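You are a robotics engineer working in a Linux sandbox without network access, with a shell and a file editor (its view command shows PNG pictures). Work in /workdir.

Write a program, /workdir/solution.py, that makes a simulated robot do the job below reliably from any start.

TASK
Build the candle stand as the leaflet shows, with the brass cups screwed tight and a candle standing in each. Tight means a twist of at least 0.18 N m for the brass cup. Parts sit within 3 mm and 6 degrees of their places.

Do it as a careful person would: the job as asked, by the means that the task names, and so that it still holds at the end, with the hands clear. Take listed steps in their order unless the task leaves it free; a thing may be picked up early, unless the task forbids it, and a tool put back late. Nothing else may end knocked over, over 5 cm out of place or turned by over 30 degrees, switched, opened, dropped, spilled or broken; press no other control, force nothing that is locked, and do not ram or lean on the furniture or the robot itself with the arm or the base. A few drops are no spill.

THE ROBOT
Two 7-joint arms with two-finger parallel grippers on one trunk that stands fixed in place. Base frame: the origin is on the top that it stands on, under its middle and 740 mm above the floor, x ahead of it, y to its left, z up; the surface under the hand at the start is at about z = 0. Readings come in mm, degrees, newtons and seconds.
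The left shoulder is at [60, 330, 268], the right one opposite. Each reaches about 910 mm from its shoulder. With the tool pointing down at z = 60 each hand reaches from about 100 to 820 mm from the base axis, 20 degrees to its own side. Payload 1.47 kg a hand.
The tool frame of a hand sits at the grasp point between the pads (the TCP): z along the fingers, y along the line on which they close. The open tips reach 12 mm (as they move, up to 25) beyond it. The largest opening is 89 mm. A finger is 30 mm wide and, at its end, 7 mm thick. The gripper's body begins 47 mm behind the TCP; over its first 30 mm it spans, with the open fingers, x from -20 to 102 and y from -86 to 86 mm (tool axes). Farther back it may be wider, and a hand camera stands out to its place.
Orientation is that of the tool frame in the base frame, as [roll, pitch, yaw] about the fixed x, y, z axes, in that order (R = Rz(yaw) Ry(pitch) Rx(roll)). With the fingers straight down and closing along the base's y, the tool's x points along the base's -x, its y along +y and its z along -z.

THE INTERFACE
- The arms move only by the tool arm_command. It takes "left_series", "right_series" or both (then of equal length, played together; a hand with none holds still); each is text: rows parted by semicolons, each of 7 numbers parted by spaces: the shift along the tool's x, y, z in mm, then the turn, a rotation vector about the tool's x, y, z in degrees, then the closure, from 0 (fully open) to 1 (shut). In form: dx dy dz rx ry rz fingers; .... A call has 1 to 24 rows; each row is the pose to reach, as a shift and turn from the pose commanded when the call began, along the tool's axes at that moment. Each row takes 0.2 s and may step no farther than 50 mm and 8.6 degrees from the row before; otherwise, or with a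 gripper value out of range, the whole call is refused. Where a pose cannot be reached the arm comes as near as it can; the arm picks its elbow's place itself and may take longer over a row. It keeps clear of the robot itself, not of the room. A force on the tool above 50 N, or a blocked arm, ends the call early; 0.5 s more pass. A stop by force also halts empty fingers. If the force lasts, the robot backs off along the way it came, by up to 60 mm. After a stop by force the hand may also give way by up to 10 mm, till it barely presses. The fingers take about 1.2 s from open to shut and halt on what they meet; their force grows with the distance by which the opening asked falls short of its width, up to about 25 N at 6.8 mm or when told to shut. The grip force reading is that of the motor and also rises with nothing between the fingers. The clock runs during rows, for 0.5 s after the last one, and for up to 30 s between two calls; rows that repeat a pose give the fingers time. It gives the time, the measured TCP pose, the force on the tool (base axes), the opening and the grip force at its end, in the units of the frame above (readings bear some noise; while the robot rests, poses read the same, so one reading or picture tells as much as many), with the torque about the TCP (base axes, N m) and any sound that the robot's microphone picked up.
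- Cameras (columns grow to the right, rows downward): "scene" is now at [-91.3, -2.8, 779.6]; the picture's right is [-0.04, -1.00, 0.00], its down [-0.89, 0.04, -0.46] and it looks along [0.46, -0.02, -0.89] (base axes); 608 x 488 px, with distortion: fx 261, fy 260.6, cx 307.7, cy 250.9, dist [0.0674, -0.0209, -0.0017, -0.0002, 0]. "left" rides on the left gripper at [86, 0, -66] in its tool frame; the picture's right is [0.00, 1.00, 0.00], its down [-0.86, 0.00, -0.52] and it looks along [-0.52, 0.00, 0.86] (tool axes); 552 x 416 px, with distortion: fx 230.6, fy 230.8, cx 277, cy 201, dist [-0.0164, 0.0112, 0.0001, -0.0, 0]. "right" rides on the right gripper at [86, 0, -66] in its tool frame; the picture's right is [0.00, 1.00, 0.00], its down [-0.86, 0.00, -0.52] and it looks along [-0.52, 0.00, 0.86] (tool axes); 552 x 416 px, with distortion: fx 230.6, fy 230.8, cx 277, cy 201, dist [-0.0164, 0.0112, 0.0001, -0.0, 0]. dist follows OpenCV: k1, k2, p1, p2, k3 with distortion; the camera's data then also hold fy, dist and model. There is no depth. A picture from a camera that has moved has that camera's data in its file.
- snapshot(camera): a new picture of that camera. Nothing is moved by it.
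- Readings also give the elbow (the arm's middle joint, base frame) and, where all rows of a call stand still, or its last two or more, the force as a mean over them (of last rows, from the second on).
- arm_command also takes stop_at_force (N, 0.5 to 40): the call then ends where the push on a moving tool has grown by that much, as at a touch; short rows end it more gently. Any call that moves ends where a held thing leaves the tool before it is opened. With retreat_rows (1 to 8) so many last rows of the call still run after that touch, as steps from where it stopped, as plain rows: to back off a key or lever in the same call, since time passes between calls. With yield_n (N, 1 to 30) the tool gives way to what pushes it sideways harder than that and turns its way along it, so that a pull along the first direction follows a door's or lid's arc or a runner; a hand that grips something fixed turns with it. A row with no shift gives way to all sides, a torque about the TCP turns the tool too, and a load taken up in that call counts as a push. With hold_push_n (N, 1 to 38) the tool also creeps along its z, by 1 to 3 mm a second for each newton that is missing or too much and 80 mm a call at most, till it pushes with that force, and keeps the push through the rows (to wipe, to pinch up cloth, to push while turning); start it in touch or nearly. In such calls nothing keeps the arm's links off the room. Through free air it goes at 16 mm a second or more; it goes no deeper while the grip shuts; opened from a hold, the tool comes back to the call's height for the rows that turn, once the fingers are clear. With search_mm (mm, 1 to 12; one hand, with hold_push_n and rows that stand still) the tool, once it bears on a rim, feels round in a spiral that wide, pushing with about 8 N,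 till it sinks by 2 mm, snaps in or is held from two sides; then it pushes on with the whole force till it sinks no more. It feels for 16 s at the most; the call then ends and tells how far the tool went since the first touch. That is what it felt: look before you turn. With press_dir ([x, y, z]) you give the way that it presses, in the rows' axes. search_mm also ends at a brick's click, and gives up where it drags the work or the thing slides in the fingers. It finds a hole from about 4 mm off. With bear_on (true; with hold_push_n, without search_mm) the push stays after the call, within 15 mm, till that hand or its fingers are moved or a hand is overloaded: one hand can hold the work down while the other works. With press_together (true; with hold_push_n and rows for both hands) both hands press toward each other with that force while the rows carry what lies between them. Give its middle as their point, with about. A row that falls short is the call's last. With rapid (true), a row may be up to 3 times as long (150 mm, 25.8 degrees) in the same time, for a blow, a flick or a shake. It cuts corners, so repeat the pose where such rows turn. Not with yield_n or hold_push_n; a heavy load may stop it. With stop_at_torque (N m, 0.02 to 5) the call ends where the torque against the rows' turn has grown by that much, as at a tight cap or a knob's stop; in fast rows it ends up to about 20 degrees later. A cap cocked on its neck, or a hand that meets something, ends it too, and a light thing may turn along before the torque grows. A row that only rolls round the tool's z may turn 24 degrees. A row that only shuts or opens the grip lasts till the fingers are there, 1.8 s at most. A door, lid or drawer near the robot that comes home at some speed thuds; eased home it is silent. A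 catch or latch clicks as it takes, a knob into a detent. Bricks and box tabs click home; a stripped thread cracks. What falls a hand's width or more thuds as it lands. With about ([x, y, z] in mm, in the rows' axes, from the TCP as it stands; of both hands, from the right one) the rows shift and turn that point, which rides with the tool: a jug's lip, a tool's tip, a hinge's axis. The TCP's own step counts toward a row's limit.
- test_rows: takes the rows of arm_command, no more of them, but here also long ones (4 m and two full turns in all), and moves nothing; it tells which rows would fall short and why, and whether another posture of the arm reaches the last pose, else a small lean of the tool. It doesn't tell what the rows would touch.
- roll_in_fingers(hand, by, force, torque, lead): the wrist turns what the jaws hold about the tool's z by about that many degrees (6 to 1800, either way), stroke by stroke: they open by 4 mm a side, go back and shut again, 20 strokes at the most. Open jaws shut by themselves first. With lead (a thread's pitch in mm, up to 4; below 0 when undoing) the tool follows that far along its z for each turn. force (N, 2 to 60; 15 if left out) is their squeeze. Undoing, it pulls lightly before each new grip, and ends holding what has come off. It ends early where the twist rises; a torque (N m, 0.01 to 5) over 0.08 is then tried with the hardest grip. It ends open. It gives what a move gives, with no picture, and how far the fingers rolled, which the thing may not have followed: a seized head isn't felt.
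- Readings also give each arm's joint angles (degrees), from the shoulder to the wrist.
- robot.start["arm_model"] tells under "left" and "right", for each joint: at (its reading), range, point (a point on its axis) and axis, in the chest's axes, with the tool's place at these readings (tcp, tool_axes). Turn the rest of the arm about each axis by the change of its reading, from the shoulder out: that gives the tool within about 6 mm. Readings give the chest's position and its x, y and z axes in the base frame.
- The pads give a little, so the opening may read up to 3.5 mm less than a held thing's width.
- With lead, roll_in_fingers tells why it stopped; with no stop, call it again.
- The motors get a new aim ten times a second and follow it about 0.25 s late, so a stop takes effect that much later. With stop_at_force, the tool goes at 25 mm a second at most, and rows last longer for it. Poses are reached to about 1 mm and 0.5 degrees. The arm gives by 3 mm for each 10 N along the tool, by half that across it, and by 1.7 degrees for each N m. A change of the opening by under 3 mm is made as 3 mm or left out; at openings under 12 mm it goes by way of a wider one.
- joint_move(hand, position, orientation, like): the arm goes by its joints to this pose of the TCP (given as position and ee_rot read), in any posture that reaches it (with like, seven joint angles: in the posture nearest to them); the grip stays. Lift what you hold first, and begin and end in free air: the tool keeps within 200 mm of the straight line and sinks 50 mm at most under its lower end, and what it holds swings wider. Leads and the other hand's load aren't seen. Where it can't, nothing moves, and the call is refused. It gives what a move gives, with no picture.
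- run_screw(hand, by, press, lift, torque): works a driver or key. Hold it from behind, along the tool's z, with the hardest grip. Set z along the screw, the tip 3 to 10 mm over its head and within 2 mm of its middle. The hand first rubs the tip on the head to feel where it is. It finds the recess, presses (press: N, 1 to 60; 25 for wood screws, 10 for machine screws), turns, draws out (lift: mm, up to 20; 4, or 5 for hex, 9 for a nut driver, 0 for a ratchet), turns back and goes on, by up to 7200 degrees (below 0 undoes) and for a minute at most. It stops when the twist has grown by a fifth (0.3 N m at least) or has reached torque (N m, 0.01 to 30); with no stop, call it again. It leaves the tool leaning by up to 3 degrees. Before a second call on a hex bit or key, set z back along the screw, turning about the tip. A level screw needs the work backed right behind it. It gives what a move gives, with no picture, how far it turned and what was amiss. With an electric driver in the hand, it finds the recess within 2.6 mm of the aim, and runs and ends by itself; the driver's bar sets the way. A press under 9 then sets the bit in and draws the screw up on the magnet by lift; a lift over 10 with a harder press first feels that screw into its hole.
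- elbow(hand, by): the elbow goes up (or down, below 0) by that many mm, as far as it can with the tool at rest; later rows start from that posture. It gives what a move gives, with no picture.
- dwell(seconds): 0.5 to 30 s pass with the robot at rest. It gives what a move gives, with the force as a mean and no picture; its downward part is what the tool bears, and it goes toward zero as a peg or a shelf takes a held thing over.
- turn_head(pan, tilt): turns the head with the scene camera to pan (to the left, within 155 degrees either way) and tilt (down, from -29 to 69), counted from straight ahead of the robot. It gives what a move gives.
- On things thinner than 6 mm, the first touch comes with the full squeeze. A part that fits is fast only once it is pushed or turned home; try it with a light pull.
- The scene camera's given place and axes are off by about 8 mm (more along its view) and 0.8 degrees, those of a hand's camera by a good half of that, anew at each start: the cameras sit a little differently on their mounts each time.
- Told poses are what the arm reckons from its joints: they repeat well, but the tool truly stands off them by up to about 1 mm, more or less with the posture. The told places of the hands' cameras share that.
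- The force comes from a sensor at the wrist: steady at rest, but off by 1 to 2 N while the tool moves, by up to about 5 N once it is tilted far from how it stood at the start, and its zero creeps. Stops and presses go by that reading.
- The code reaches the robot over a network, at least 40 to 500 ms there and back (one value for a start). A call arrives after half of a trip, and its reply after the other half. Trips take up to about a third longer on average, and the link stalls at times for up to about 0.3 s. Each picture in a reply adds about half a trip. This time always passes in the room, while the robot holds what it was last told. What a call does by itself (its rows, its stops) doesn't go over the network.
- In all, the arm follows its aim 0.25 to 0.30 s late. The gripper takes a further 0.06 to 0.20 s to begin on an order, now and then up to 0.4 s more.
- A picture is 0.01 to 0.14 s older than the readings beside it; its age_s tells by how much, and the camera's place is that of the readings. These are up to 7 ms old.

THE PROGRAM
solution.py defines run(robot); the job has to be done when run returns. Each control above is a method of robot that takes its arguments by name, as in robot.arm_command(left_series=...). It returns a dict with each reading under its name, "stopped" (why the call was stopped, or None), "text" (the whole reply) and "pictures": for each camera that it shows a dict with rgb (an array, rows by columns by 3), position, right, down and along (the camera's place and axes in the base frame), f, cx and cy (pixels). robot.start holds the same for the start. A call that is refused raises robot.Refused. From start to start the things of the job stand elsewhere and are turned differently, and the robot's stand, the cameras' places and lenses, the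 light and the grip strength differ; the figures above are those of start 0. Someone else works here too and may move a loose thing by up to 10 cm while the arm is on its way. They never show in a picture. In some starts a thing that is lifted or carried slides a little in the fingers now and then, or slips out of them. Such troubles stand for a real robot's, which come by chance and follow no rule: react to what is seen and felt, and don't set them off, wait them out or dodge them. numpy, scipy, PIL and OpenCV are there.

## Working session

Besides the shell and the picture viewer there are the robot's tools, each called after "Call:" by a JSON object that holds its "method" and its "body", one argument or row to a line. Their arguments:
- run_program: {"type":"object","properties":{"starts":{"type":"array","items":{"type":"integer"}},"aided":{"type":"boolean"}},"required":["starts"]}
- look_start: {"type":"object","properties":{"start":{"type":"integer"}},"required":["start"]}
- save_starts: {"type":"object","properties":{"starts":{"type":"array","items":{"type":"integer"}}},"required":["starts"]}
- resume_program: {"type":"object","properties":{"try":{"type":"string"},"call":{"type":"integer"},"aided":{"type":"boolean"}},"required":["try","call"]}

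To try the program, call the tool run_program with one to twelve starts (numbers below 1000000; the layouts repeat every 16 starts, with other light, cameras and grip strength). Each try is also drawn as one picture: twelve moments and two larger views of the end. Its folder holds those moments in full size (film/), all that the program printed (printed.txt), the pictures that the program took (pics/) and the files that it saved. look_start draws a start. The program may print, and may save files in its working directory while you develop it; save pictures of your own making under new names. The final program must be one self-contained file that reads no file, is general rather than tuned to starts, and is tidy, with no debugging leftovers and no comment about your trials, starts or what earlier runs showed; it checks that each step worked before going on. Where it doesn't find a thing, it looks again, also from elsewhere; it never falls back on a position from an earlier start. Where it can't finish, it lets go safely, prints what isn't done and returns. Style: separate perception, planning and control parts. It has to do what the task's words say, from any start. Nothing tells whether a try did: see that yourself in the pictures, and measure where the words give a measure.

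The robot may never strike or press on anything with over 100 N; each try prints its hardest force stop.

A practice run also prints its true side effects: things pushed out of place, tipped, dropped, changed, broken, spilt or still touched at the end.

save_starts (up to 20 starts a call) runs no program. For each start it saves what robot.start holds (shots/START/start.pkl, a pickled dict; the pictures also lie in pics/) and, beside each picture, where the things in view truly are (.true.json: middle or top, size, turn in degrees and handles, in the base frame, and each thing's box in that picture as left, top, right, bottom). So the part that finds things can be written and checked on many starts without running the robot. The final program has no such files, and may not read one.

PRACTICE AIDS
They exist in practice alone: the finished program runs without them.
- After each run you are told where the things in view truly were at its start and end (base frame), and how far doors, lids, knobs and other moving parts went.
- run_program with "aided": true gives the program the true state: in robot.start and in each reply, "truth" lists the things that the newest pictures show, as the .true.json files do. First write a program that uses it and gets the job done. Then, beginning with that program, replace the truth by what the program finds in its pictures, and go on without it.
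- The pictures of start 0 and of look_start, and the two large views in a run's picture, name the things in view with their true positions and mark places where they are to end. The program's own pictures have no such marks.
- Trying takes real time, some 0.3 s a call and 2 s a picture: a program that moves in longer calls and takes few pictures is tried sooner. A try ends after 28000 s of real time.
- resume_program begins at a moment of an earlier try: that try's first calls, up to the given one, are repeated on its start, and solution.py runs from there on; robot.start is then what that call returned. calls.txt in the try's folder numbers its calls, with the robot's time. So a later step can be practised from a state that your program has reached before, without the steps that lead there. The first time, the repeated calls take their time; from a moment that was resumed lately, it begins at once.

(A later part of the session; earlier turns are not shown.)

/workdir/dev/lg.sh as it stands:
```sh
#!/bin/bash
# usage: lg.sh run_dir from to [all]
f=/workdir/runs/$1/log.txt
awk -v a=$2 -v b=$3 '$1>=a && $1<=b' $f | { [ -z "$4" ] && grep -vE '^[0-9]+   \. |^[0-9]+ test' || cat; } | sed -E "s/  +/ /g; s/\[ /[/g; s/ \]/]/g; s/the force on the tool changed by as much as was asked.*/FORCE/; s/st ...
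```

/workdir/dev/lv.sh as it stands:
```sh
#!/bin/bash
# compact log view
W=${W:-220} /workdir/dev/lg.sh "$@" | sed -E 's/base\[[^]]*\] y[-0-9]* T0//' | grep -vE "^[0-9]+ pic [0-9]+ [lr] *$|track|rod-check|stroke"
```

```bash
cd /workdir && dev/lv.sh 013_start21 60 260; echo; dev/lv.sh 013_start29 280 505 | cut -c1-330
```

```text
73 FETCH knob [463. 176.7 26.1] tilt 0 left cost 1.3 lean 0 pitch 0 [0. 0. 9.6] True
81 pic 17 l  knob[463, 176, 26] y7 T0
81 refit knob [463.5 176.7 26.1] [0.4 -0. -0.] tilt 0/0 e 0.97 q 0.98
83 pic 18 l  knob[467, 146, 26] y7 T1
83 refit knob [463.7 174.9 26.1] [0.2 -1.8 0.] tilt 0/0 e 0.02 q 0.00
83 noticed knob [467.2 149.8 25.8] tilt 0 q 0.93
83 SETBACK the knob is not where it was
85 FETCH knob [419.4 277.5 25.9] tilt 0 left cost 1.0 lean 0 pitch 0 [0. 0. 9.6] True
89 pic 19 l  knob[419, 277, 26] y-102 T0
89 refit knob [419.4 277.9 25.9] [0.1 0.4 -0.] tilt 0/0 e 0.98 q 0.98
89 noticed knob [472.8 98.3 26.] tilt 0 q 0.98
91 pic 20 l  knob[419, 277, 26] y-102 T0
91 refit knob [419.9 277. 25.9] [0.5 -0.9 -0.1] tilt 0/0 e 0.92 q 0.90
101 pic 21 l  knob[247, -102, 221] y-157 T0
101 held knob [0.5 -0.4 9.4] [-0.2 -0.4 0.] pitch 0.0/1.2 q 0.78 at [248.1 -102.4 220.6] w 36.4 36.4
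103 pic 22 l  knob[246, -104, 158] y-157 T1
103 held knob [0.5 -0.4 9.3] [0. 0.1 -0.] pitch 1.2/1.3 q 0.78 at [247.2 -104.9 158.1] w 36.4 36.4
108 engage 4.8
108 pic 23 l  knob[246, -104, 128] y-157 T1
108 held knob [0.5 -0.6 9.4] [-0. -0.2 0.1] pitch 1.3/1.3 q 0.77 at [246.9 -104.6 128.1] w 36.4 36.4
108 off [-1.6 -1.]
112 lower: rest -0.3 of 64.0 False
114 pic 24 l  knob[246, -105, 54] y-155 T0
114 best q 0.76 0.00256095745482466
114 SEATED knob on the outer rod 0.0
115 FETCH knob [472.8 98.3 26.] tilt 0 right cost 2.0 lean 0 pitch 0 [0. 0. 9.6] True
124 pic 25 r  knob[472, 97, 26] y7 T0
124 refit knob [472.9 98.2 26.] [0.1 -0. 0.] tilt 0/0 e 0.99 q 0.98
126 pic 26 r  knob[472, 97, 26] y7 T0
126 refit knob [472.8 98.8 26.] [-0.1 0.6 -0.] tilt 0/0 e 0.95 q 0.94
137 pic 27 r  knob[232, 93, 221] y-3 T0
137 held knob [1.2 0.5 9.4] [1. 0.5 -0.1] pitch 0.0/0.6 q 0.73 at [233.3 95.3 220.3] w 36.0 36.0
139 pic 28 r  knob[231, 95, 158] y-3 T1
139 held knob [1.2 0.6 9.3] [0. 0.1 -0.1] pitch 0.6/0.3 q 0.84 at [232.1 96.9 157.8] w 36.0 36.0
143 engage 4.9
143 pic 29 r  knob[231, 94, 128] y-3 T1
143 held knob [1.4 0.5 9.2] [0.2 -0.1 -0.] pitch 0.3/0.5 q 0.79 at [232. 97.1 128.1] w 36.0 36.0
143 off [-1.3 0.]
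147 lower: rest -0.6 of 64.0 False
150 pic 30 r  knob[231, 95, 54] y0 T0
150 best q 0.73 0.4847343366922464
150 SEATED knob on the outer rod 0.5
151 FETCH knob [467.2 149.8 25.8] tilt 0 left cost 1.3 lean 0 pitch 0 [0. 0. 9.6] True
158 refit knob [467.2 149.8 25.8] [0. 0. 0.] tilt 0/0 e 0.00 q 0.00
158 SETBACK the knob is not where it was
158 FETCH knob [201.1 319.5 20.4] tilt 41 left cost 23.3 lean 34 pitch 75 [-0.2 0. 13.4] False
162 pic 32 l  knob[199, 319, 21] y64 T38
162 refit knob [200. 319.4 20.4] [-1.1 -0.1 -0.] tilt 41/37 e 0.87 q 0.84
164 pic 33 l  knob[199, 319, 21] y64 T38
164 refit knob [200.3 319.5 20.3] [0.3 0.1 -0.1] tilt 37/36 e 0.76 q 0.69
172 pic 34 l  knob[198, 320, 220] y64 T38
172 held knob [0.5 0.1 14.3] [0.6 0.1 0.6] pitch 74.9/81.6 q 0.84 at [199.3 319.8 218.8] w 36.4 36.4
190 FETCH knob [388. 75.7 27.2] tilt 90 left cost 13.6 lean 37 pitch 52 [-6.7 0. 10.4] True
197 pic 35 l  knob[381, 78, 24] y72 T105
197 refit knob [390.1 75.1 27.2] [2.2 -0.6 -0.] tilt 90/91 e 0.30 q 0.16
197 noticed knob [380.8 79. 24.6] tilt 107 q 0.92
197 SETBACK the knob is not where it was
197 FETCH knob [380.8 79. 24.6] tilt 107 right cost 16.4 lean 55 pitch 52 [-6.7 0. 12.9] True
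212 pic 36 r  knob[381, 78, 24] y72 T105
212 refit knob [382.9 78.9 24.6] [2.1 -0.1 -0.] tilt 107/110 e 0.94 q 0.94
213 pic 37 r  knob[381, 78, 24] y72 T105
213 refit knob [382.2 77.7 24.5] [-0.7 -1.2 -0.] tilt 110/104 e 0.81 q 0.75
224 pic 38 r  knob[241, -3, 227] y57 T1
224 held knob [-5.8 0.2 12.3] [0.6 0.2 -0.8] pitch 52.5/55.4 q 0.58 at [240.7 -3.6 226.9] w 36.4 36.4
224 SETBACK the knob has turned in the fingers
224 pic 39 r  knob[241, -3, 227] y57 T1
224 held knob [-5.9 0.1 12.4] [-0.1 -0.1 0.1] pitch 55.4/56.0 q 0.59 at [240.5 -3.5 226.9] w 36.4 36.4
244 FETCH knob [368.6 -4.1 27.2] tilt 90 right cost 12.7 lean 38 pitch 52 [-6.7 0. 10.4] True
251 pic 40 r  knob[365, -11, 24] y161 T105 board[387, -24, 15] y-90 T0
251 refit knob [366.2 -8.2 27.2] [-2.4 -4.1 0.] tilt 90/102 e 0.91 q 0.90
251 SETBACK something is in the way of the knob
251 FETCH knob [366.2 -8.2 27.2] tilt 102 left cost 15.8 lean 50 pitch 52 [-6.7 0. 10.4] True

282 pic 48 r  disc[55, 85, 10] y-100 T0
282 refit disc [56.6 86. 9.8] [1.6 0.5 -0.] tilt 0/0 e 0.89 q 0.86
294 pic 49 r  disc[241, -32, 220] y-85 T2 knob[239, -36, 54] y109 T0
294 held disc [-0.2 -0.3 19.8] [0.1 -0.3 1.5] pitch 7.5/19.3 q 0.60 at [239.2 -35.2 210.4] w 45.6 45.6
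296 pic 50 r  disc[241, -32, 200] y-85 T13 knob[239, -36, 54] y109 T0
296 held disc [-0.8 -0.2 20.] [-0.6 0.1 0.2] pitch 19.3/18.6 q 0.60 at [238. -36.3 190.8] w 45.6 45.6
301 engage 5.9
301 pic 51 r  disc[241, -31, 169] y-85 T12 knob[239, -36, 54] y109 T0
301 held disc [-0.9 -0.3 20.1] [-0.1 -0. 0.1] pitch 18.6/19.3 q 0.59 at [237.7 -35.8 160.1] w 45.6 45.6
301 off [0. 0.2]
303 lower: rest 61.3 of 71.0 True
306 lower: rest 61.3 of 71.0 True
309 lower: rest 61.2 of 71.0 True
313 lower: rest 61.3 of 71.0 True
317 pic 52 r  knob[239, -36, 54] y109 T0
317 best q 0.50 None
317 SETBACK the disc on the middle rod is not in its place
317 pic 53 r  knob[239, -36, 54] y109 T0
317 best q 0.50 None
370 find_stand [0.84, 0.84] [238.8 -35.4 36.3] 0.1
370 best q 0.50 None
370 WORLD stand [238.8 -35.4 37.] tilt 0.0 missing [disc] ball[298 -419 27] T0 q0.87 disc[224 -395 19] T0 q0.79 cup[540 -105 27] T0 q0.91 cup[450 -130 27] T0 q0.88 cup[536 73 27] T0 q0.79 candle[509 -372 68] T0 q0.77 can
385 pic 68 r  board[389, -24, 15] y-90 T0
418 find_stand [0.82, 0.82] [238.5 -35.3 35.9] 0.2
418 best q 0.50 None
418 WORLD stand [238.5 -35.3 37.] tilt 0.0 missing [] ball[298 -421 27] T0 q0.77 disc[224 -395 19] T0 q0.72 disc[779 -553 16] T28 q0.53 cup[449 -130 28] T0 q0.91 cup[536 73 27] T0 q0.91 cup[541 -105 26] T0 q0.81 candle[5
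418 FETCH disc [224.2 -395.1 19.2] tilt 0 right cost 8.2 lean 15 pitch 15 [0. 0. 18.7] True
433 pic 76 r  disc[223, -398, 19] y-30 T0
433 refit disc [223.3 -395.7 19.2] [-0.9 -0.5 0.] tilt 0/0 e 0.85 q 0.90
435 pic 77 r  disc[223, -398, 19] y-30 T0
435 refit disc [223.6 -396.6 19.1] [0.3 -1. -0.] tilt 0/0 e 0.86 q 0.83
448 pic 78 r  disc[239, -36, 212] y44 T1 knob[239, -36, 54] y109 T0
448 held disc [0.7 0.4 21.1] [0.4 0.4 1.7] pitch 15.0/16.9 q 0.93 at [238.7 -34.9 210.2] w 48.0 48.0
450 pic 79 r  disc[238, -36, 193] y44 T2 knob[239, -36, 54] y109 T0
450 held disc [0.9 -0. 21.1] [0.2 -0.4 -0.1] pitch 16.9/16.3 q 0.92 at [237.4 -35.6 191.1] w 48.0 48.0
455 engage 5.4
455 pic 80 r  disc[238, -37, 162] y44 T1 knob[239, -36, 54] y109 T0
455 held disc [1.1 -0.2 21.] [0.2 -0.2 -0.] pitch 16.3/16.6 q 0.88 at [237.9 -35.6 160.6] w 48.0 48.0
455 off [-0.1 0.1]
459 lower: rest 0.3 of 71.0 False
463 pic 81 r  disc[238, -36, 81] y44 T0 knob[239, -36, 54] y109 T0
463 best q 0.77 -0.050264212517277
463 SEATED disc on the middle rod -0.1
463 FETCH ball [298.3 -420.5 27.] tilt 0 right cost 2.6 lean 0 pitch 0 [0. 0. 9.7] True
468 pic 82 r  ball[297, -422, 27] y77 T0
468 refit ball [297.6 -420.7 27.] [-0.8 -0.1 -0.] tilt 0/1 e 0.99 q 0.99
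471 pic 83 r  ball[297, -422, 27] y77 T0
471 refit ball [297.8 -421.9 26.9] [0.3 -1.2 -0.1] tilt 0/0 e 0.91 q 0.91
483 pic 84 r  disc[238, -36, 81] y44 T0 knob[239, -36, 54] y109 T0 ball[238, -37, 221] y151 T1
483 held ball [-0.9 0.4 12.] [-1.2 0.4 2.1] pitch 0.2/0.7 q 0.76 at [237.8 -36.6 218.3] w 39.6 39.6
485 pic 85 r  disc[238, -36, 81] y44 T0 knob[239, -36, 54] y109 T0 ball[238, -35, 202] y151 T0
485 held ball [-0.8 0.6 12.1] [0.1 0.2 0.1] pitch 0.7/1.1 q 0.74 at [238.6 -35.2 199.3] w 39.6 39.6
490 caught at 2.9
494 engage 10.9
494 pic 86 r  disc[238, -36, 81] y44 T0 knob[239, -36, 54] y109 T0 ball[238, -35, 166] y151 T3
494 held ball [-1.1 0. 12.1] [-0.4 -0.5 -0.] pitch 1.1/2.4 q 0.76 at [238. -35.2 163.1] w 39.6 39.6
494 off [0.3 0.2]
496 lower: rest 36.0 of 64.5 True
501 lower: rest -0.3 of 64.5 False
504 pic 87 r  disc[238, -36, 81] y44 T0 knob[239, -36, 54] y109 T0 ball[238, -36, 109] y152 T0
504 best q 0.84 -0.25806701919040625
504 SEATED ball on the middle rod -0.3
504 SETBACK no disc was found that a hand can take
```

```bash
cd /workdir; wc -l src/*; cat src/a_common.py
```

```text
   187 src/a_common.py
   220 src/b_vision.py
   377 src/c_detect.py
   249 src/d_world.py
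   590 src/e_plan.py
   127 src/f_control.py
   551 src/g_job.py
  2301 total
"""Builds the candle stand: beads threaded on three rods, brass cups screwed on, candles set in.

Lengths are in mm and angles in degrees, in the robot's base frame unless said otherwise.
"""
import copy
import itertools
from dataclasses import dataclass, field, replace

import cv2
import numpy as np
from scipy.optimize import least_squares
from scipy.sparse.csgraph import dijkstra
from scipy.spatial.distance import cdist
from scipy.spatial.transform import Rotation

# ======================================================================================
# Geometry
# ======================================================================================

X, Y, Z = np.eye(3)


def unit(v):
    return v / max(np.linalg.norm(v), 1e-9)


def turn(vector):
    """Rotation matrix of a rotation vector."""
    return cv2.Rodrigues(np.radians(np.asarray(vector, float)))[0]


def turn_vector(matrix):
    return Rotation.from_matrix(matrix).as_rotvec(degrees=True)


def angle_between(a, b):
    return float(np.degrees(np.arccos(np.clip(unit(a) @ unit(b), -1, 1))))


def swing(a, b):
    """The shortest rotation that takes direction a to direction b."""
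    normal = np.cross(a, b)
    if np.linalg.norm(normal) < 1e-6:
        normal = np.cross(a, X if abs(a[0]) < 0.9 else Y)
    return turn(unit(normal) * angle_between(a, b))


def nearest_rotation(matrix):
    u, _, vt = np.linalg.svd(np.asarray(matrix, float))
    return u @ vt


class Pose:
    """A frame: its origin p and its axes, the columns of R."""

    def __init__(self, p=(0, 0, 0), R=np.eye(3)):
        self.p = np.array(p, float)
        self.R = R

    def __matmul__(self, other):
        return Pose(self.apply(other.p), self.R @ other.R)

    def apply(self, points):
        return np.asarray(points, float) @ self.R.T + self.p

    def local(self, points):
        return (np.asarray(points, float) - self.p) @ self.R

    def inverse(self):
        return Pose(-self.p @ self.R, self.R.T)

    def shifted(self, by):
        return Pose(self.p + by, self.R)

    def nudged(self, step):
        """Shifted by step[:3] and turned about its own origin by step[3:]."""
        return Pose(self.p + step[:3], turn(step[3:]) @ self.R)

    @property
    def axis(self):
        return self.R[:, 2]

    @property
    def tilt(self):
        return angle_between(self.axis, Z)


def lathe(*profile):
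    """Points on a turned body with this (radius, height) profile."""
    a = np.linspace(0, 2 * np.pi, 40, endpoint=False)
    return np.vstack([np.c_[r * np.cos(a), r * np.sin(a), np.full(len(a), z)] for r, z in profile])


def block(xs, ys, zs):
    return np.array(list(itertools.product(xs, ys, zs)), float)


# ======================================================================================
# The kit
# ======================================================================================

@dataclass
class Shape:
    """A body made of convex pieces; a part lies about its middle, with its bore along z."""
    paint: str
    pieces: list            # point clouds
    height: float = 0.0
    radius: float = 0.0
    bore: tuple = None      # radius and height of the dark opening on top
    two_way: bool = False   # either end may be up

    def __post_init__(self):
        self.cloud = np.vstack(self.pieces)

    def moved(self, by):
        return Shape(self.paint, [piece + by for piece in self.pieces])


SHAPES = {
    'knob': Shape('pine', [lathe((11, -17), (17.3, -13.5), (18.2, -8.5), (16.5, -3.5), (10, 1)),
                           lathe((10, 1), (8.7, 6.5)), lathe((8.7, 6.5), (11.7, 12.5), (11.6, 15.3), (8.5, 17))],
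                  34, 18, (4.6, 15.6)),
    'ball': Shape('grey', [lathe((7, -18), (15.2, -13), (18.9, -6.5), (20, 0), (18.9, 6.5), (15.2, 13), (7, 18))],
                  36, 20, (4.55, 17.1), True),
    'disc': Shape('grey', [lathe((17, -10), (23.2, -5.2), (24, 0), (23.2, 5.2), (17, 10))], 20, 24, (4.55, 9.1), True),
    'cup': Shape('brass', [lathe((8.7, -18), (8.7, -8)), lathe((12, -8), (19.8, -4.7), (19.8, -3.7)),
                           lathe((13.4, -5), (13.4, 15), (14.5, 16.6))], 36, 20, (12.25, 16.6)),
    'candle': Shape('red', [lathe((10, -55), (10.5, -54), (10.5, 38), (8.1, 50), (2.3, 55.5))], 110, 10.5),
}
BEADS = ('knob', 'ball', 'disc')
BOARD_TOP = 9.0
RACK_TOP, RACK_DEPTH = 29.0, 16.0
CUP_DEPTH = 20.0
THREAD_PITCH = 1.25

# The stand's frame lies in the middle of the base's top face, with x along the row of rods.
BASE_LENGTH, BASE_WIDTH, BASE_HEIGHT = 300.0, 85.0, 28.0
ROD_SPOTS = (-100.0, 0.0, 100.0)
ROD_LENGTHS = (79.0, 119.0, 79.0)
BASE = Shape('dark', [np.vstack([block((-147.5, 147.5), (-40, 40), (0, -28)),
                                 block((-150, 150), (-40, 40), (-2.5, -25.5)),
                                 block((-147.5, 147.5), (-42.5, 42.5), (-2.5, -25.5))])])


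@dataclass(frozen=True)
class Seat:
    """A part's place on the stand: its rod, and how high its lower end stands over the base."""
    kind: str
    rod: int
    foot: float

    @property
    def head(self):
        return self.foot + SHAPES[self.kind].height

    @property
    def middle(self):
        return np.array([ROD_SPOTS[self.rod], 0.0, (self.foot + self.head) / 2])

    @property
    def entry(self):
        """How far above this place the part first meets its rod, or a candle its cup."""
        return CUP_DEPTH if self.kind == 'candle' else ROD_LENGTHS[self.rod] - self.foot

    @property
    def started(self):
        """How far the part must sink from there before it is sure not to stand on an edge."""
        return 9.0 if self.kind == 'candle' else 3.5

    @property
    def tolerance(self):
        """How near to this place's height a picture must show the part; a candle cannot stick half way."""
        return 7.0 if self.kind == 'candle' else 4.0

    def __str__(self):
        return f"{self.kind} on the {'middle' if self.rod == 1 else 'outer'} rod"


def leaflet_seats():
    """The places of all parts, in the leaflet's order; within a step the outer rods come first."""
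    steps = [('knob', 0), ('knob', 2), ('knob', 1), ('ball', 0), ('ball', 2), ('disc', 1), ('ball', 1), ('disc', 1),
             ('cup', 0), ('cup', 2), ('cup', 1), ('candle', 0), ('candle', 2), ('candle', 1)]
    seats, tops = [], [0.0, 0.0, 0.0]
    for kind, rod in steps:
        seats.append(Seat(kind, rod, tops[rod] - CUP_DEPTH * (kind == 'candle')))
        tops[rod] = seats[-1].head
    return seats
```

```bash
cd /workdir; cat src/g_job.py
```

```text
# ======================================================================================
# The job
# ======================================================================================

TIGHT = 0.24    # N m, the least twist that is taken as tight; the task asks for 0.18
FIRM = 0.30     # N m, the twist that is aimed for


@dataclass
class Load:
    """A part in a hand."""
    side: str
    kind: str
    grip: Pose
    width: float


class Job:
    def __init__(self, robot):
        self.link = Link(robot)
        self.hands = {side: Hand(self.link, side) for side in ('right', 'left')}
        self.arms = {side: Arm(side, robot.start) for side in self.hands}
        self.cameras = {side: Camera() for side in self.hands}
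        self.world = World()
        self.load = None
        self.last_side = 'right'
        self.barred = {side: [] for side in self.hands}

    # ---- Getting about

    def obstacles(self, side, **but):
        idle = other_side(side)
        return obstacles_of(self.world, self.arms[idle].balls(self.hands[idle].posture[None], whole=True)[0], **but)

    def carried(self, side):
        return self.load if self.load and self.load.side == side else None

    def load_balls(self, side):
        load = self.carried(side)
        return load and part_balls(load.kind, load.grip)

    def rise(self, side):
        """Takes a hand up to cruising height, at first by the way that leads out from between things."""
        hand, load = self.hands[side], self.carried(side)
        height = self.obstacles(side).top + 20 + (hang_of(load.kind) if load else 20)
        if hand.aim.p[2] < height - 30 and way_in(hand.aim)[2] < APPROACH - 0.1:
            hand.move(hand.aim.shifted(way_in(hand.aim)))
        if hand.aim.p[2] < height - 5:
            hand.move(hand.aim.shifted(Z * (height - hand.aim.p[2])))

    def travel(self, side, pose, posture):
        """Swings an arm to a pose by a free way; tells whether there was one."""
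        arm, hand, refused = self.arms[side], self.hands[side], []
        self.last_side = side
        while np.abs(hand.posture - posture).max() > 6 or np.linalg.norm(hand.aim.p - pose.p) > 0.1:
            way = route(arm, hand.posture, posture, self.obstacles(side), hand.opening, self.load_balls(side), refused)
            if way is None or len(refused) > 2:
                return False
            try:
                for leg, q in enumerate(way, 1):
                    hand.swing(pose if leg == len(way) else arm.pose(q), q)
                break
            except self.link.robot.Refused as refusal:
                log('REFUSED', refusal, q)  #DEV
                refused.append((hand.posture, q))
        return True

    def rest_posture(self, side, rest):
        return self.arms[side].posture(hand_pose(side, *RESTS[rest]))

    def resting_arm(self, side, rest):
        return self.arms[side].balls(self.rest_posture(side, rest)[None], whole=True)[0]

    def rest(self, side, rest=0):
        if not self.travel(side, hand_pose(side, *RESTS[rest]), self.rest_posture(side, rest)):
            raise Setback(f'the {side} arm has no free way to its resting place')

    def go_to_first(self, side, dives):
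        """Goes to the hover of the first of these dives that the arm can make."""
        for dive in dives[:5]:
            if self.travel(side, dive.hover, dive.posture) and self.hands[side].can_reach([dive.near, dive.goal]):
                return dive
        return None

    # ---- Looking

    def snapshot(self, side):
        shot, load = self.hands[side].snapshot(), self.carried(side)
        if load:
            shot.load = clouds_of(load.kind, shot.tool @ load.grip)
        return shot

    def look(self, side, subject=None):
        return self.cameras[side].develop(self.snapshot(side), subject)

    def look_round(self, lookouts):
        """Pictures from each hand at these lookouts, raised where something is in the way."""
        shots = {side: [] for side in self.hands}
        order = sorted(self.hands, key=lambda side: np.linalg.norm(self.hands[side].pose.p - ARM_FEET[side]))
        self.rest(order[0])
        for side in reversed(order):
            arm, hand, obstacles = self.arms[side], self.hands[side], self.obstacles(side)
            for lookout in lookouts:
                for lift in (0, 60, 120):
                    pose = hand_pose(side, *lookout).shifted(Z * lift)
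                    posture = arm.posture(pose)
                    if (posture is not None and arm.gap(posture[None], obstacles, hand.opening, self.load_balls(side))[0] > 15
                            and self.travel(side, pose, posture)):
                        shots[side].append(self.snapshot(side))
                        break
            self.rest(side)
        return shots

    def survey(self):
        """Finds everything on the table anew; looks from further places if something is missing."""
        world, shots = self.world, {side: [] for side in self.hands}
        for side, hand in self.hands.items():
            if hand.closure > 0 and not self.carried(side):
                hand.open_to(FULL_OPENING)
        for lookouts in (LOOKOUTS, OTHER_LOOKOUTS):
            for side, taken in self.look_round(lookouts).items():
                shots[side] += taken
            if world.room is None and not self.learn_room(shots):
                continue
            views = [self.cameras[side].develop(shot) for side in shots for shot in shots[side]]
            if world.find_stand(views):
                if not self.load:
                    world.rider = world.height_on_rod(views, world.next_seat)
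                world.find_loose(views)
                log_world(world)  #DEV
                if not world.missing():
                    return
        if world.stand is None:
            raise Setback('the stand was not found', survey=True)

    def learn_room(self, shots):
        """Calibrates the cameras and finds the board and the walls; tells whether that worked."""
        def views():
            return [self.cameras[side].develop(shot) for side in shots for shot in shots[side]]

        for side, camera in self.cameras.items():
            camera.balance(shots[side])
        board = find_board(views())
        if board is None or not all([camera.calibrate(shots[side], board) for side, camera in self.cameras.items()]):
            return False
        log('mounts', *[c.mount for c in self.cameras.values()])  #DEV
        self.world.board = find_board(views())
        self.world.room = find_room(views(), self.world.board)
        return True

    def check_load(self):
        """Makes sure that the part is still in the fingers."""
        load = self.load
        if abs(self.hands[load.side].opening - load.width) > 0.45 * load.width:
            self.hold(None)
            raise Setback(f'the {load.kind} slipped out of the fingers')

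    def look_at_load(self):
        """Finds how the part lies in the fingers; returns the view of what is behind it."""
        load, hand = self.load, self.hands[self.load.side]
        self.check_load()
        view = self.cameras[load.side].develop(hand.snapshot(), hand.pose.p)
        grip, quality = find_held(view, hand.pose, load.kind, load.grip)
        log('held', load.kind, grip.p, grip.p - load.grip.p, 'pitch %.1f/%.1f q %.2f' % (pitch_of(load.grip), pitch_of(grip), quality), 'at', hand.pose.apply(grip.p), 'w', hand.opening, load.width)  #DEV
        if quality > 0.45:
            load.grip = grip
        return view.without(clouds_of(load.kind, hand.pose @ load.grip))

    def look_at_part(self, side, part, goal):
        """Checks that a part and its surroundings are as planned for; returns the dive, made to fit."""
        world, hand, before = self.world, self.hands[side], part.pose
        view = self.look(side, part.pose.p)
        there = world.refit(view, part)
        if not there:
            world.forget(part)
        world.notice(view.without(ROBOT_CLOUDS))
        if not there:
            raise Setback(f'the {part.kind} is not where it was')
        if angle_between(part.pose.axis, before.axis) > 15:
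            raise Setback(f'the {part.kind} does not lie as it seemed to')
        goal = off_ground(world.board, part.pose @ before.inverse() @ goal, hand.opening - 18)
        dive, = plan_dives(self.arms[side], [goal], way_to(part.kind, goal), self.obstacles(side, but_part=part),
                           hand.opening, hang_of(part.kind), hand.posture, margin=0.0)
        if dive is None:
            raise Setback(f'something is in the way of the {part.kind}')
        return dive

    def check_stand(self, views, rod):
        if not self.world.track_stand(views, rod):
            raise Setback('the stand is not where it was', survey=True)

    def look_at_rod(self, side, seat):
        """Finds whether a part is on the rod of this seat, and how high."""
        world = self.world
        view = self.look(side, world.seat_pose(seat).p)
        self.check_stand([view], seat.rod)
        world.rider = world.height_on_rod([view], seat)

    # ---- Fetching

    def hold(self, load):
        self.load, self.world.in_hand = load, load is not None

    def choose_fetch(self, seat):
        world = self.world
        for rest in range(len(RESTS)):
            plans = []
            for side, arm in self.arms.items():
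                plans += [plan_fetch(arm, world, part, seat, self.resting_arm(other_side(side), rest), rest,
                                     self.hands[side].posture, self.barred[side])
                          for part in world.loose if part.kind == seat.kind]
            if any(plans):
                return min(filter(None, plans), key=lambda plan: plan.cost + 3 * (1 - plan.part.quality))
        self.barred = {side: [] for side in self.hands}
        raise Setback(f'no {seat.kind} was found that a hand can take', survey=True)

    def take(self, fetch):
        """Picks a loose part up and lifts it."""
        side, part, grasp, hand = fetch.side, fetch.part, fetch.grasp, self.hands[fetch.side]
        log('FETCH', part.kind, part.pose.p, 'tilt %.0f' % part.pose.tilt, side, 'cost %.1f lean %.0f pitch %.0f' % (fetch.cost, angle_between(grasp.tool.axis, -Z), pitch_of(grasp.grip)), grasp.grip.p, fetch.direct)  #DEV
        self.rest(other_side(side), fetch.rest)
        if not self.go_to_first(side, [fetch.dive]):
            self.barred[side].append(grasp.tool)
            raise Setback(f'the {side} hand cannot get at the {part.kind} that way')
        hand.open_to(grasp.opening)
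        dive = self.look_at_part(side, part, grasp.tool)
        hand.move(dive.near)
        dive = self.look_at_part(side, part, dive.goal)
        try:
            if np.linalg.norm(dive.near.p - hand.aim.p) > 2:
                hand.move(dive.near)
            hand.move(dive.goal, step=5, stop_at_force=6)
            hand.shut()
            if abs(hand.opening - grasp.width + 1) > 3.5:
                hand.open_to(grasp.opening)
                raise Setback(f'the fingers did not close properly on the {part.kind}')
        except Setback:
            self.barred[side].append(grasp.tool)
            self.world.forget(part)
            raise
        self.world.loose.remove(part)
        self.hold(Load(side, part.kind, gripped(hand.pose, part, grasp.grip), hand.opening))
        hand.move(dive.near, step=14)
        hand.move(dive.hover)
        self.check_load()

    def set_down(self):
        """Puts the part in the hand down on a free place of the board."""
        load, world = self.load, self.world
        side, hand = load.side, self.hands[load.side]
        self.look_at_load()
        self.rise(side)
        dive = self.go_to_first(side, plan_set_down(self.arms[side], world, load.kind, load.grip, load.width,
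                                                    self.obstacles(side), hand.posture))
        if dive is None:
            raise Setback(f'there is no place to put the {load.kind} down')
        hand.move(dive.near, step=5, stop_at_force=6)
        self.check_load()
        hand.glide(dive.goal.shifted(Z * -0.5), step=3, stop_at_force=4)
        part = hand.pose @ load.grip
        hand.open_to(load.width + 16)
        self.hold(None)
        R = swing(Z, part.axis) if part.tilt > 15 else np.eye(3)
        world.loose.append(Sighting(load.kind, world.board.resting(SHAPES[load.kind], part.p, R), 0.9))
        hand.move(dive.near, step=14)
        hand.move(dive.hover)

    def carry_to(self, seat):
        """Brings a part over its seat, by way of the board if it cannot be taken with a fitting grip."""
        for _ in range(4):
            if not self.load:
                self.take(self.choose_fetch(seat))
            load, side = self.load, self.load.side
            dives = plan_seating(self.arms[side], self.world, seat, load.grip, load.width,
                                 self.obstacles(side, but_rod=seat.rod), self.hands[side].posture)
            if self.go_to_first(side, dives):
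                return
            self.set_down()
        raise Setback(f'no grip was found with which to seat the {seat.kind}')

    # ---- Seating

    def depth_on(self, seat):
        """How far the part in the hand is down on its rod or in its cup; below 0 while it is above."""
        home = self.world.seat_pose(seat)
        return seat.entry - float((self.hands[self.load.side].pose.apply(self.load.grip.p) - home.p) @ home.axis)

    def tool_at(self, seat, depth):
        """The pose in which the hand holds its part in line with a seat, at this depth."""
        home = self.world.seat_pose(seat)
        return aligned(self.hands[self.load.side].aim, self.load.grip, home.apply(Z * (seat.entry - depth)), home.axis)

    def sight(self, seat, views):
        """Measures the part in the hand and its rod in one more picture."""
        views.append(self.look_at_load())
        self.check_stand(views[-2:], seat.rod)
        if not can_seat(seat.kind, self.load.grip):
            raise Setback(f'the {seat.kind} has turned in the fingers')

    def engage(self, seat):
        """Gets the part started on its rod or in its cup, feeling for the way in if it catches."""
        load, hand, views = self.load, self.hands[self.load.side], []
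        self.sight(seat, views)
        for _ in range(3):
            hand.move(self.tool_at(seat, -LOOK_GAP))
            self.sight(seat, views)
            if not hand.glide(self.tool_at(seat, -3), step=5, stop_at_force=3):
                hand.glide(self.tool_at(seat, seat.started + 2), step=1, stop_at_force=3)
            for radius, rows in ((1.2, 12), (2.3, 14)):
                if self.depth_on(seat) < seat.started:
                    log('caught at %.1f' % self.depth_on(seat))  #DEV
                    hand.stir(-self.world.stand.axis, radius, rows)
            depth = self.depth_on(seat)
            log('engage %.1f' % depth)  #DEV
            if depth >= seat.started:
                self.sight(seat, [])
                off = self.world.seat_pose(seat).local(hand.pose.apply(load.grip.p))[:2]
                log('off', off)  #DEV
                if np.linalg.norm(off) < 4.5:
                    return
            elif not -1.5 < depth < 2.5:
                load.grip = touched(load.grip, self.world.stand.axis @ hand.pose.R, depth)
            self.check_load()
            hand.move(hand.aim.shifted(self.world.stand.axis * (self.depth_on(seat) + 6)), step=6)
            views = []
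        self.set_down()
        raise Setback(f'the {seat} did not go on')

    def lower(self, seat):
        """Slides the part down as far as the hand can go with it, stirring it past where it catches."""
        load, hand, down = self.load, self.hands[self.load.side], -self.world.stand.axis
        goal, bead = seat.entry - release_height(seat, load.grip, load.width), seat.kind in BEADS
        for _ in range(4):
            stopped = hand.glide(hand.aim.shifted(down * (goal - self.depth_on(seat))), step=4 if bead else 2,
                                 stop_at_force=4, yield_n=2)
            rest = goal - self.depth_on(seat)
            log('lower: rest %.1f of %.1f' % (rest, goal), bool(stopped))  #DEV
            if rest < 10:
                return
            if stopped:
                hand.stir(down, 0.7, 6)
        if not bead:
            raise Setback(f'the {seat} does not go in')

    def regrip(self, seat):
        """Takes hold of the part that is on its rod but not yet home."""
        world, hold = self.world, HOLDS[seat.kind][0]
        grip = pad_grips(hold, 0.0)[0][1].inverse()
        plans = [(dive.cost, side, dive) for side, arm in self.arms.items()
                 for dive in plan_seating(arm, world, seat, grip, hold.width,
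                                          obstacles_of(world, self.resting_arm(other_side(side), 0), but_rod=seat.rod),
                                          self.hands[side].posture)[:3]]
        for _, side, dive in sorted(plans, key=lambda plan: plan[0]):
            self.rest(other_side(side))
            if self.go_to_first(side, [dive]):
                break
        else:
            raise Setback(f'no hand can get at the {seat}')
        hand = self.hands[side]
        hand.open_to(hold.width + 18)
        self.look_at_rod(side, seat)
        if world.rider is None:
            raise Setback(f'there is no {seat}')
        home = world.seat_pose(seat)
        height = max(world.rider + 2, release_height(seat, grip, hold.width))
        hand.move(aligned(hand.aim, grip, home.apply(Z * (seat.entry + LOOK_GAP)), home.axis))
        hand.move(aligned(hand.aim, grip, home.apply(Z * height), home.axis), step=5, stop_at_force=6)
        hand.shut()
        if abs(hand.opening - hold.width + 1) > 4:
            raise Setback(f'the fingers did not close properly on the {seat}')
        self.hold(Load(side, seat.kind, grip.shifted(Z * (height - world.rider)), hand.opening))
        world.rider = None

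    def screw(self, side, seat):
        """Runs the cup in the hand down its thread, stroke by stroke, and tightens it."""
        hand, wide = self.hands[side], HOLDS['cup'][0].width + 9
        back, forth = plan_stroke(self.arms[side], hand.posture, self.obstacles(side, but_rod=seat.rod), wide)
        if back + forth < 60:
            raise Setback('there is no room to turn the cup')
        level, at, snug = hand.aim.p - hand.aim.axis * 1.5, 0.0, False
        hand.run([np.r_[Z * 1.0, 0, 0, 0]])
        for _ in range(int(2500 / (back + forth)) + 2):
            if forth - at > 5:
                angle, snug = hand.roll(forth - at, THREAD_PITCH * (forth - at) / 360, stop_at_torque=0.1)
                at += angle
            log('stroke at %.0f' % at, 'z %.1f' % hand.pose.p[2], hand.reading('ft_force'), hand.reading('torque'), hand.opening, hand.posture.round(), snug and snug[:70])  #DEV
            hand.open_to(wide)
            start = float(np.clip(at, -back, forth - 60)) if snug else -back
            hand.roll(start - at, (level - hand.aim.p) @ hand.aim.axis)
            at, zero = start, hand.twist()
            hand.shut()
            if snug:
                angle, twist = self.tighten(hand, zero)
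                at += angle
                if twist >= TIGHT:
                    return
        raise Setback('the cup does not come tight')

    @staticmethod
    def tighten(hand, zero):
        """Turns a snug cup on in small steps, pressing the stand down; returns the angle and the greatest twist."""
        angle, most, spare = hand.roll(2, 4.0)[0], 0.0, 4
        while True:
            most = max(most, hand.twist() - zero)
            spare -= most >= TIGHT
            log('tighten %.0f %.3f' % (angle, hand.twist() - zero), hand.reading('ft_force'), 'lag %.1f' % turn_vector(hand.pose.R.T @ hand.aim.R)[2])  #DEV
            if most >= FIRM or spare == 0 or angle > 42:
                return angle, most
            angle += hand.roll(3 if most < 0.2 else 2, 0.15)[0]

    def mount(self, seat):
        """Puts a part in its place on the stand and checks that it is there."""
        world = self.world
        if not self.load and world.rider is None:
            self.level_stand()
        if world.rider is not None and abs(world.rider) < seat.tolerance and seat.kind != 'cup':
            return world.seat_next()
        if world.rider is None:
            self.carry_to(seat)
            self.engage(seat)
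        else:
            self.regrip(seat)
        load, side, hand = self.load, self.load.side, self.hands[self.load.side]
        if seat.kind != 'cup':
            self.lower(seat)
        self.hold(None)
        world.rider = 0.0
        if seat.kind == 'cup':
            self.screw(side, seat)
        hand.open_to(load.width + 14)
        axis = world.stand.axis
        top = world.seat_pose(seat).apply(Z * (seat.entry + SHAPES[seat.kind].height / 2))
        hand.move(hand.aim.shifted(axis * max(0.0, (top - hand.aim.p) @ axis + 35)))
        self.look_at_rod(side, seat)
        if world.rider is None or abs(world.rider) >= seat.tolerance:
            raise Setback(f'the {seat} is not in its place')
        log('SEATED', seat, '%.1f' % world.rider)  #DEV
        world.seat_next()
        self.rise(side)

    def level_stand(self):
        """If the stand hangs over the board's edge, lifts it by its middle rod and sets it flat on the board."""
        world = self.world
        if stands_firmly(world) or any(seat.rod == 1 and seat.head > 60 for seat in world.seated):
            return
        for place, side in itertools.product(level_places(world), sorted(self.hands, key=lambda side: -world.stand.p[1] * ARM_FEET[side][1])):
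            hand = self.hands[side]
            dives = plan_stand_move(self.arms[side], world, place, self.obstacles(side, but_stand=True), hand.posture)
            if dives:
                self.rest(other_side(side))
            if dives and self.go_to_first(side, dives[:1]):
                break
        else:
            return
        log('LEVEL', world.stand.p, place.p, side)  #DEV
        grip = world.stand.inverse() @ dives[0].goal
        hand.open_to(36)
        self.check_stand([self.look(side)], 1)
        hand.move(world.stand @ grip.shifted(Z * APPROACH))
        hand.move(world.stand @ grip, step=5, stop_at_force=6)
        hand.shut()
        held = Pose([*world.stand.p[:2], place.p[2] + 16], swing(world.stand.axis, Z) @ world.stand.R)
        try:
            if not 4 < hand.opening < 10:
                raise Setback('the fingers did not close on the middle rod', survey=True)
            hand.move(held @ grip, step=4)
            hand.move((place @ grip).shifted(Z * 16), step=8)
        finally:
            hand.glide(hand.aim.shifted(Z * -24), step=2.5, stop_at_force=9)
            world.stand = Pose([*(hand.pose @ grip.inverse()).p[:2], place.p[2]], place.R)
            hand.open_to(36)
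        hand.move(hand.aim.shifted(Z * 110))
        view = self.look(side)
        self.check_stand([view], 1)

    # ---- The whole

    def recover(self, setback):
        """Raises the hand and brings the picture of the table up to date."""
        world, side = self.world, self.last_side
        hand = self.hands[side]
        if self.load and hand.opening < 0.55 * self.load.width:
            self.hold(None)
        if not self.load and hand.closure == 1:
            hand.open_to(max(hand.opening + 14, 50))
        self.rise(side)
        if world.stand and world.missing() and not setback.survey:
            view = self.look(side)
            if not self.load:
                world.rider = world.height_on_rod([view], world.next_seat)
            world.notice(view)
        if setback.survey or world.stand is None or world.missing():
            self.survey()

    def persist(self, step, *arguments, tries=8):
        """Runs a step until it works; tells whether it did."""
        setback = None
        for _ in range(tries):
            try:
                if setback:
                    self.recover(setback)
                step(*arguments)
                return True
            except Setback as trouble:
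                log('SETBACK', trouble)  #DEV
                setback = trouble
            except self.link.robot.Refused as refusal:
                log('SETBACK', 'refused', refusal)  #DEV
                setback = Setback(f'a move was refused ({refusal})')
        print(f'Giving up: {setback}.')
        return False

    def build(self):
        if self.persist(self.survey, tries=2):
            while self.world.next_seat and self.persist(self.mount, self.world.next_seat):
                pass

    def let_go(self):
        """Puts down what is still held, on the spot if need be, and takes the hands clear."""
        if self.load:
            side, hand = self.load.side, self.hands[self.load.side]
            try:
                self.set_down()
            except Setback:
                hand.glide(hand.aim.shifted(Z * (BOARD_TOP - hand.aim.p[2])), step=5, stop_at_force=4)
                self.hold(None)
        for side in sorted(self.hands, key=lambda side: side != self.last_side):
            hand = self.hands[side]
            try:
                if hand.closure == 1:
                    hand.open_to(hand.opening + 14)
                self.rise(side)
                self.rest(side)
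            except Setback as trouble:
                print(f'Not done: clearing the hands, as {trouble}.')

    def report(self):
        for seat in self.world.seats:
            if seat not in self.world.seated:
                print(f'Not done: the {seat}.')


def run(robot):
    job = Job(robot)
    log_begin(job)  #DEV
    job.build()
    job.let_go()
    job.report()
    log_end(job)  #DEV
```

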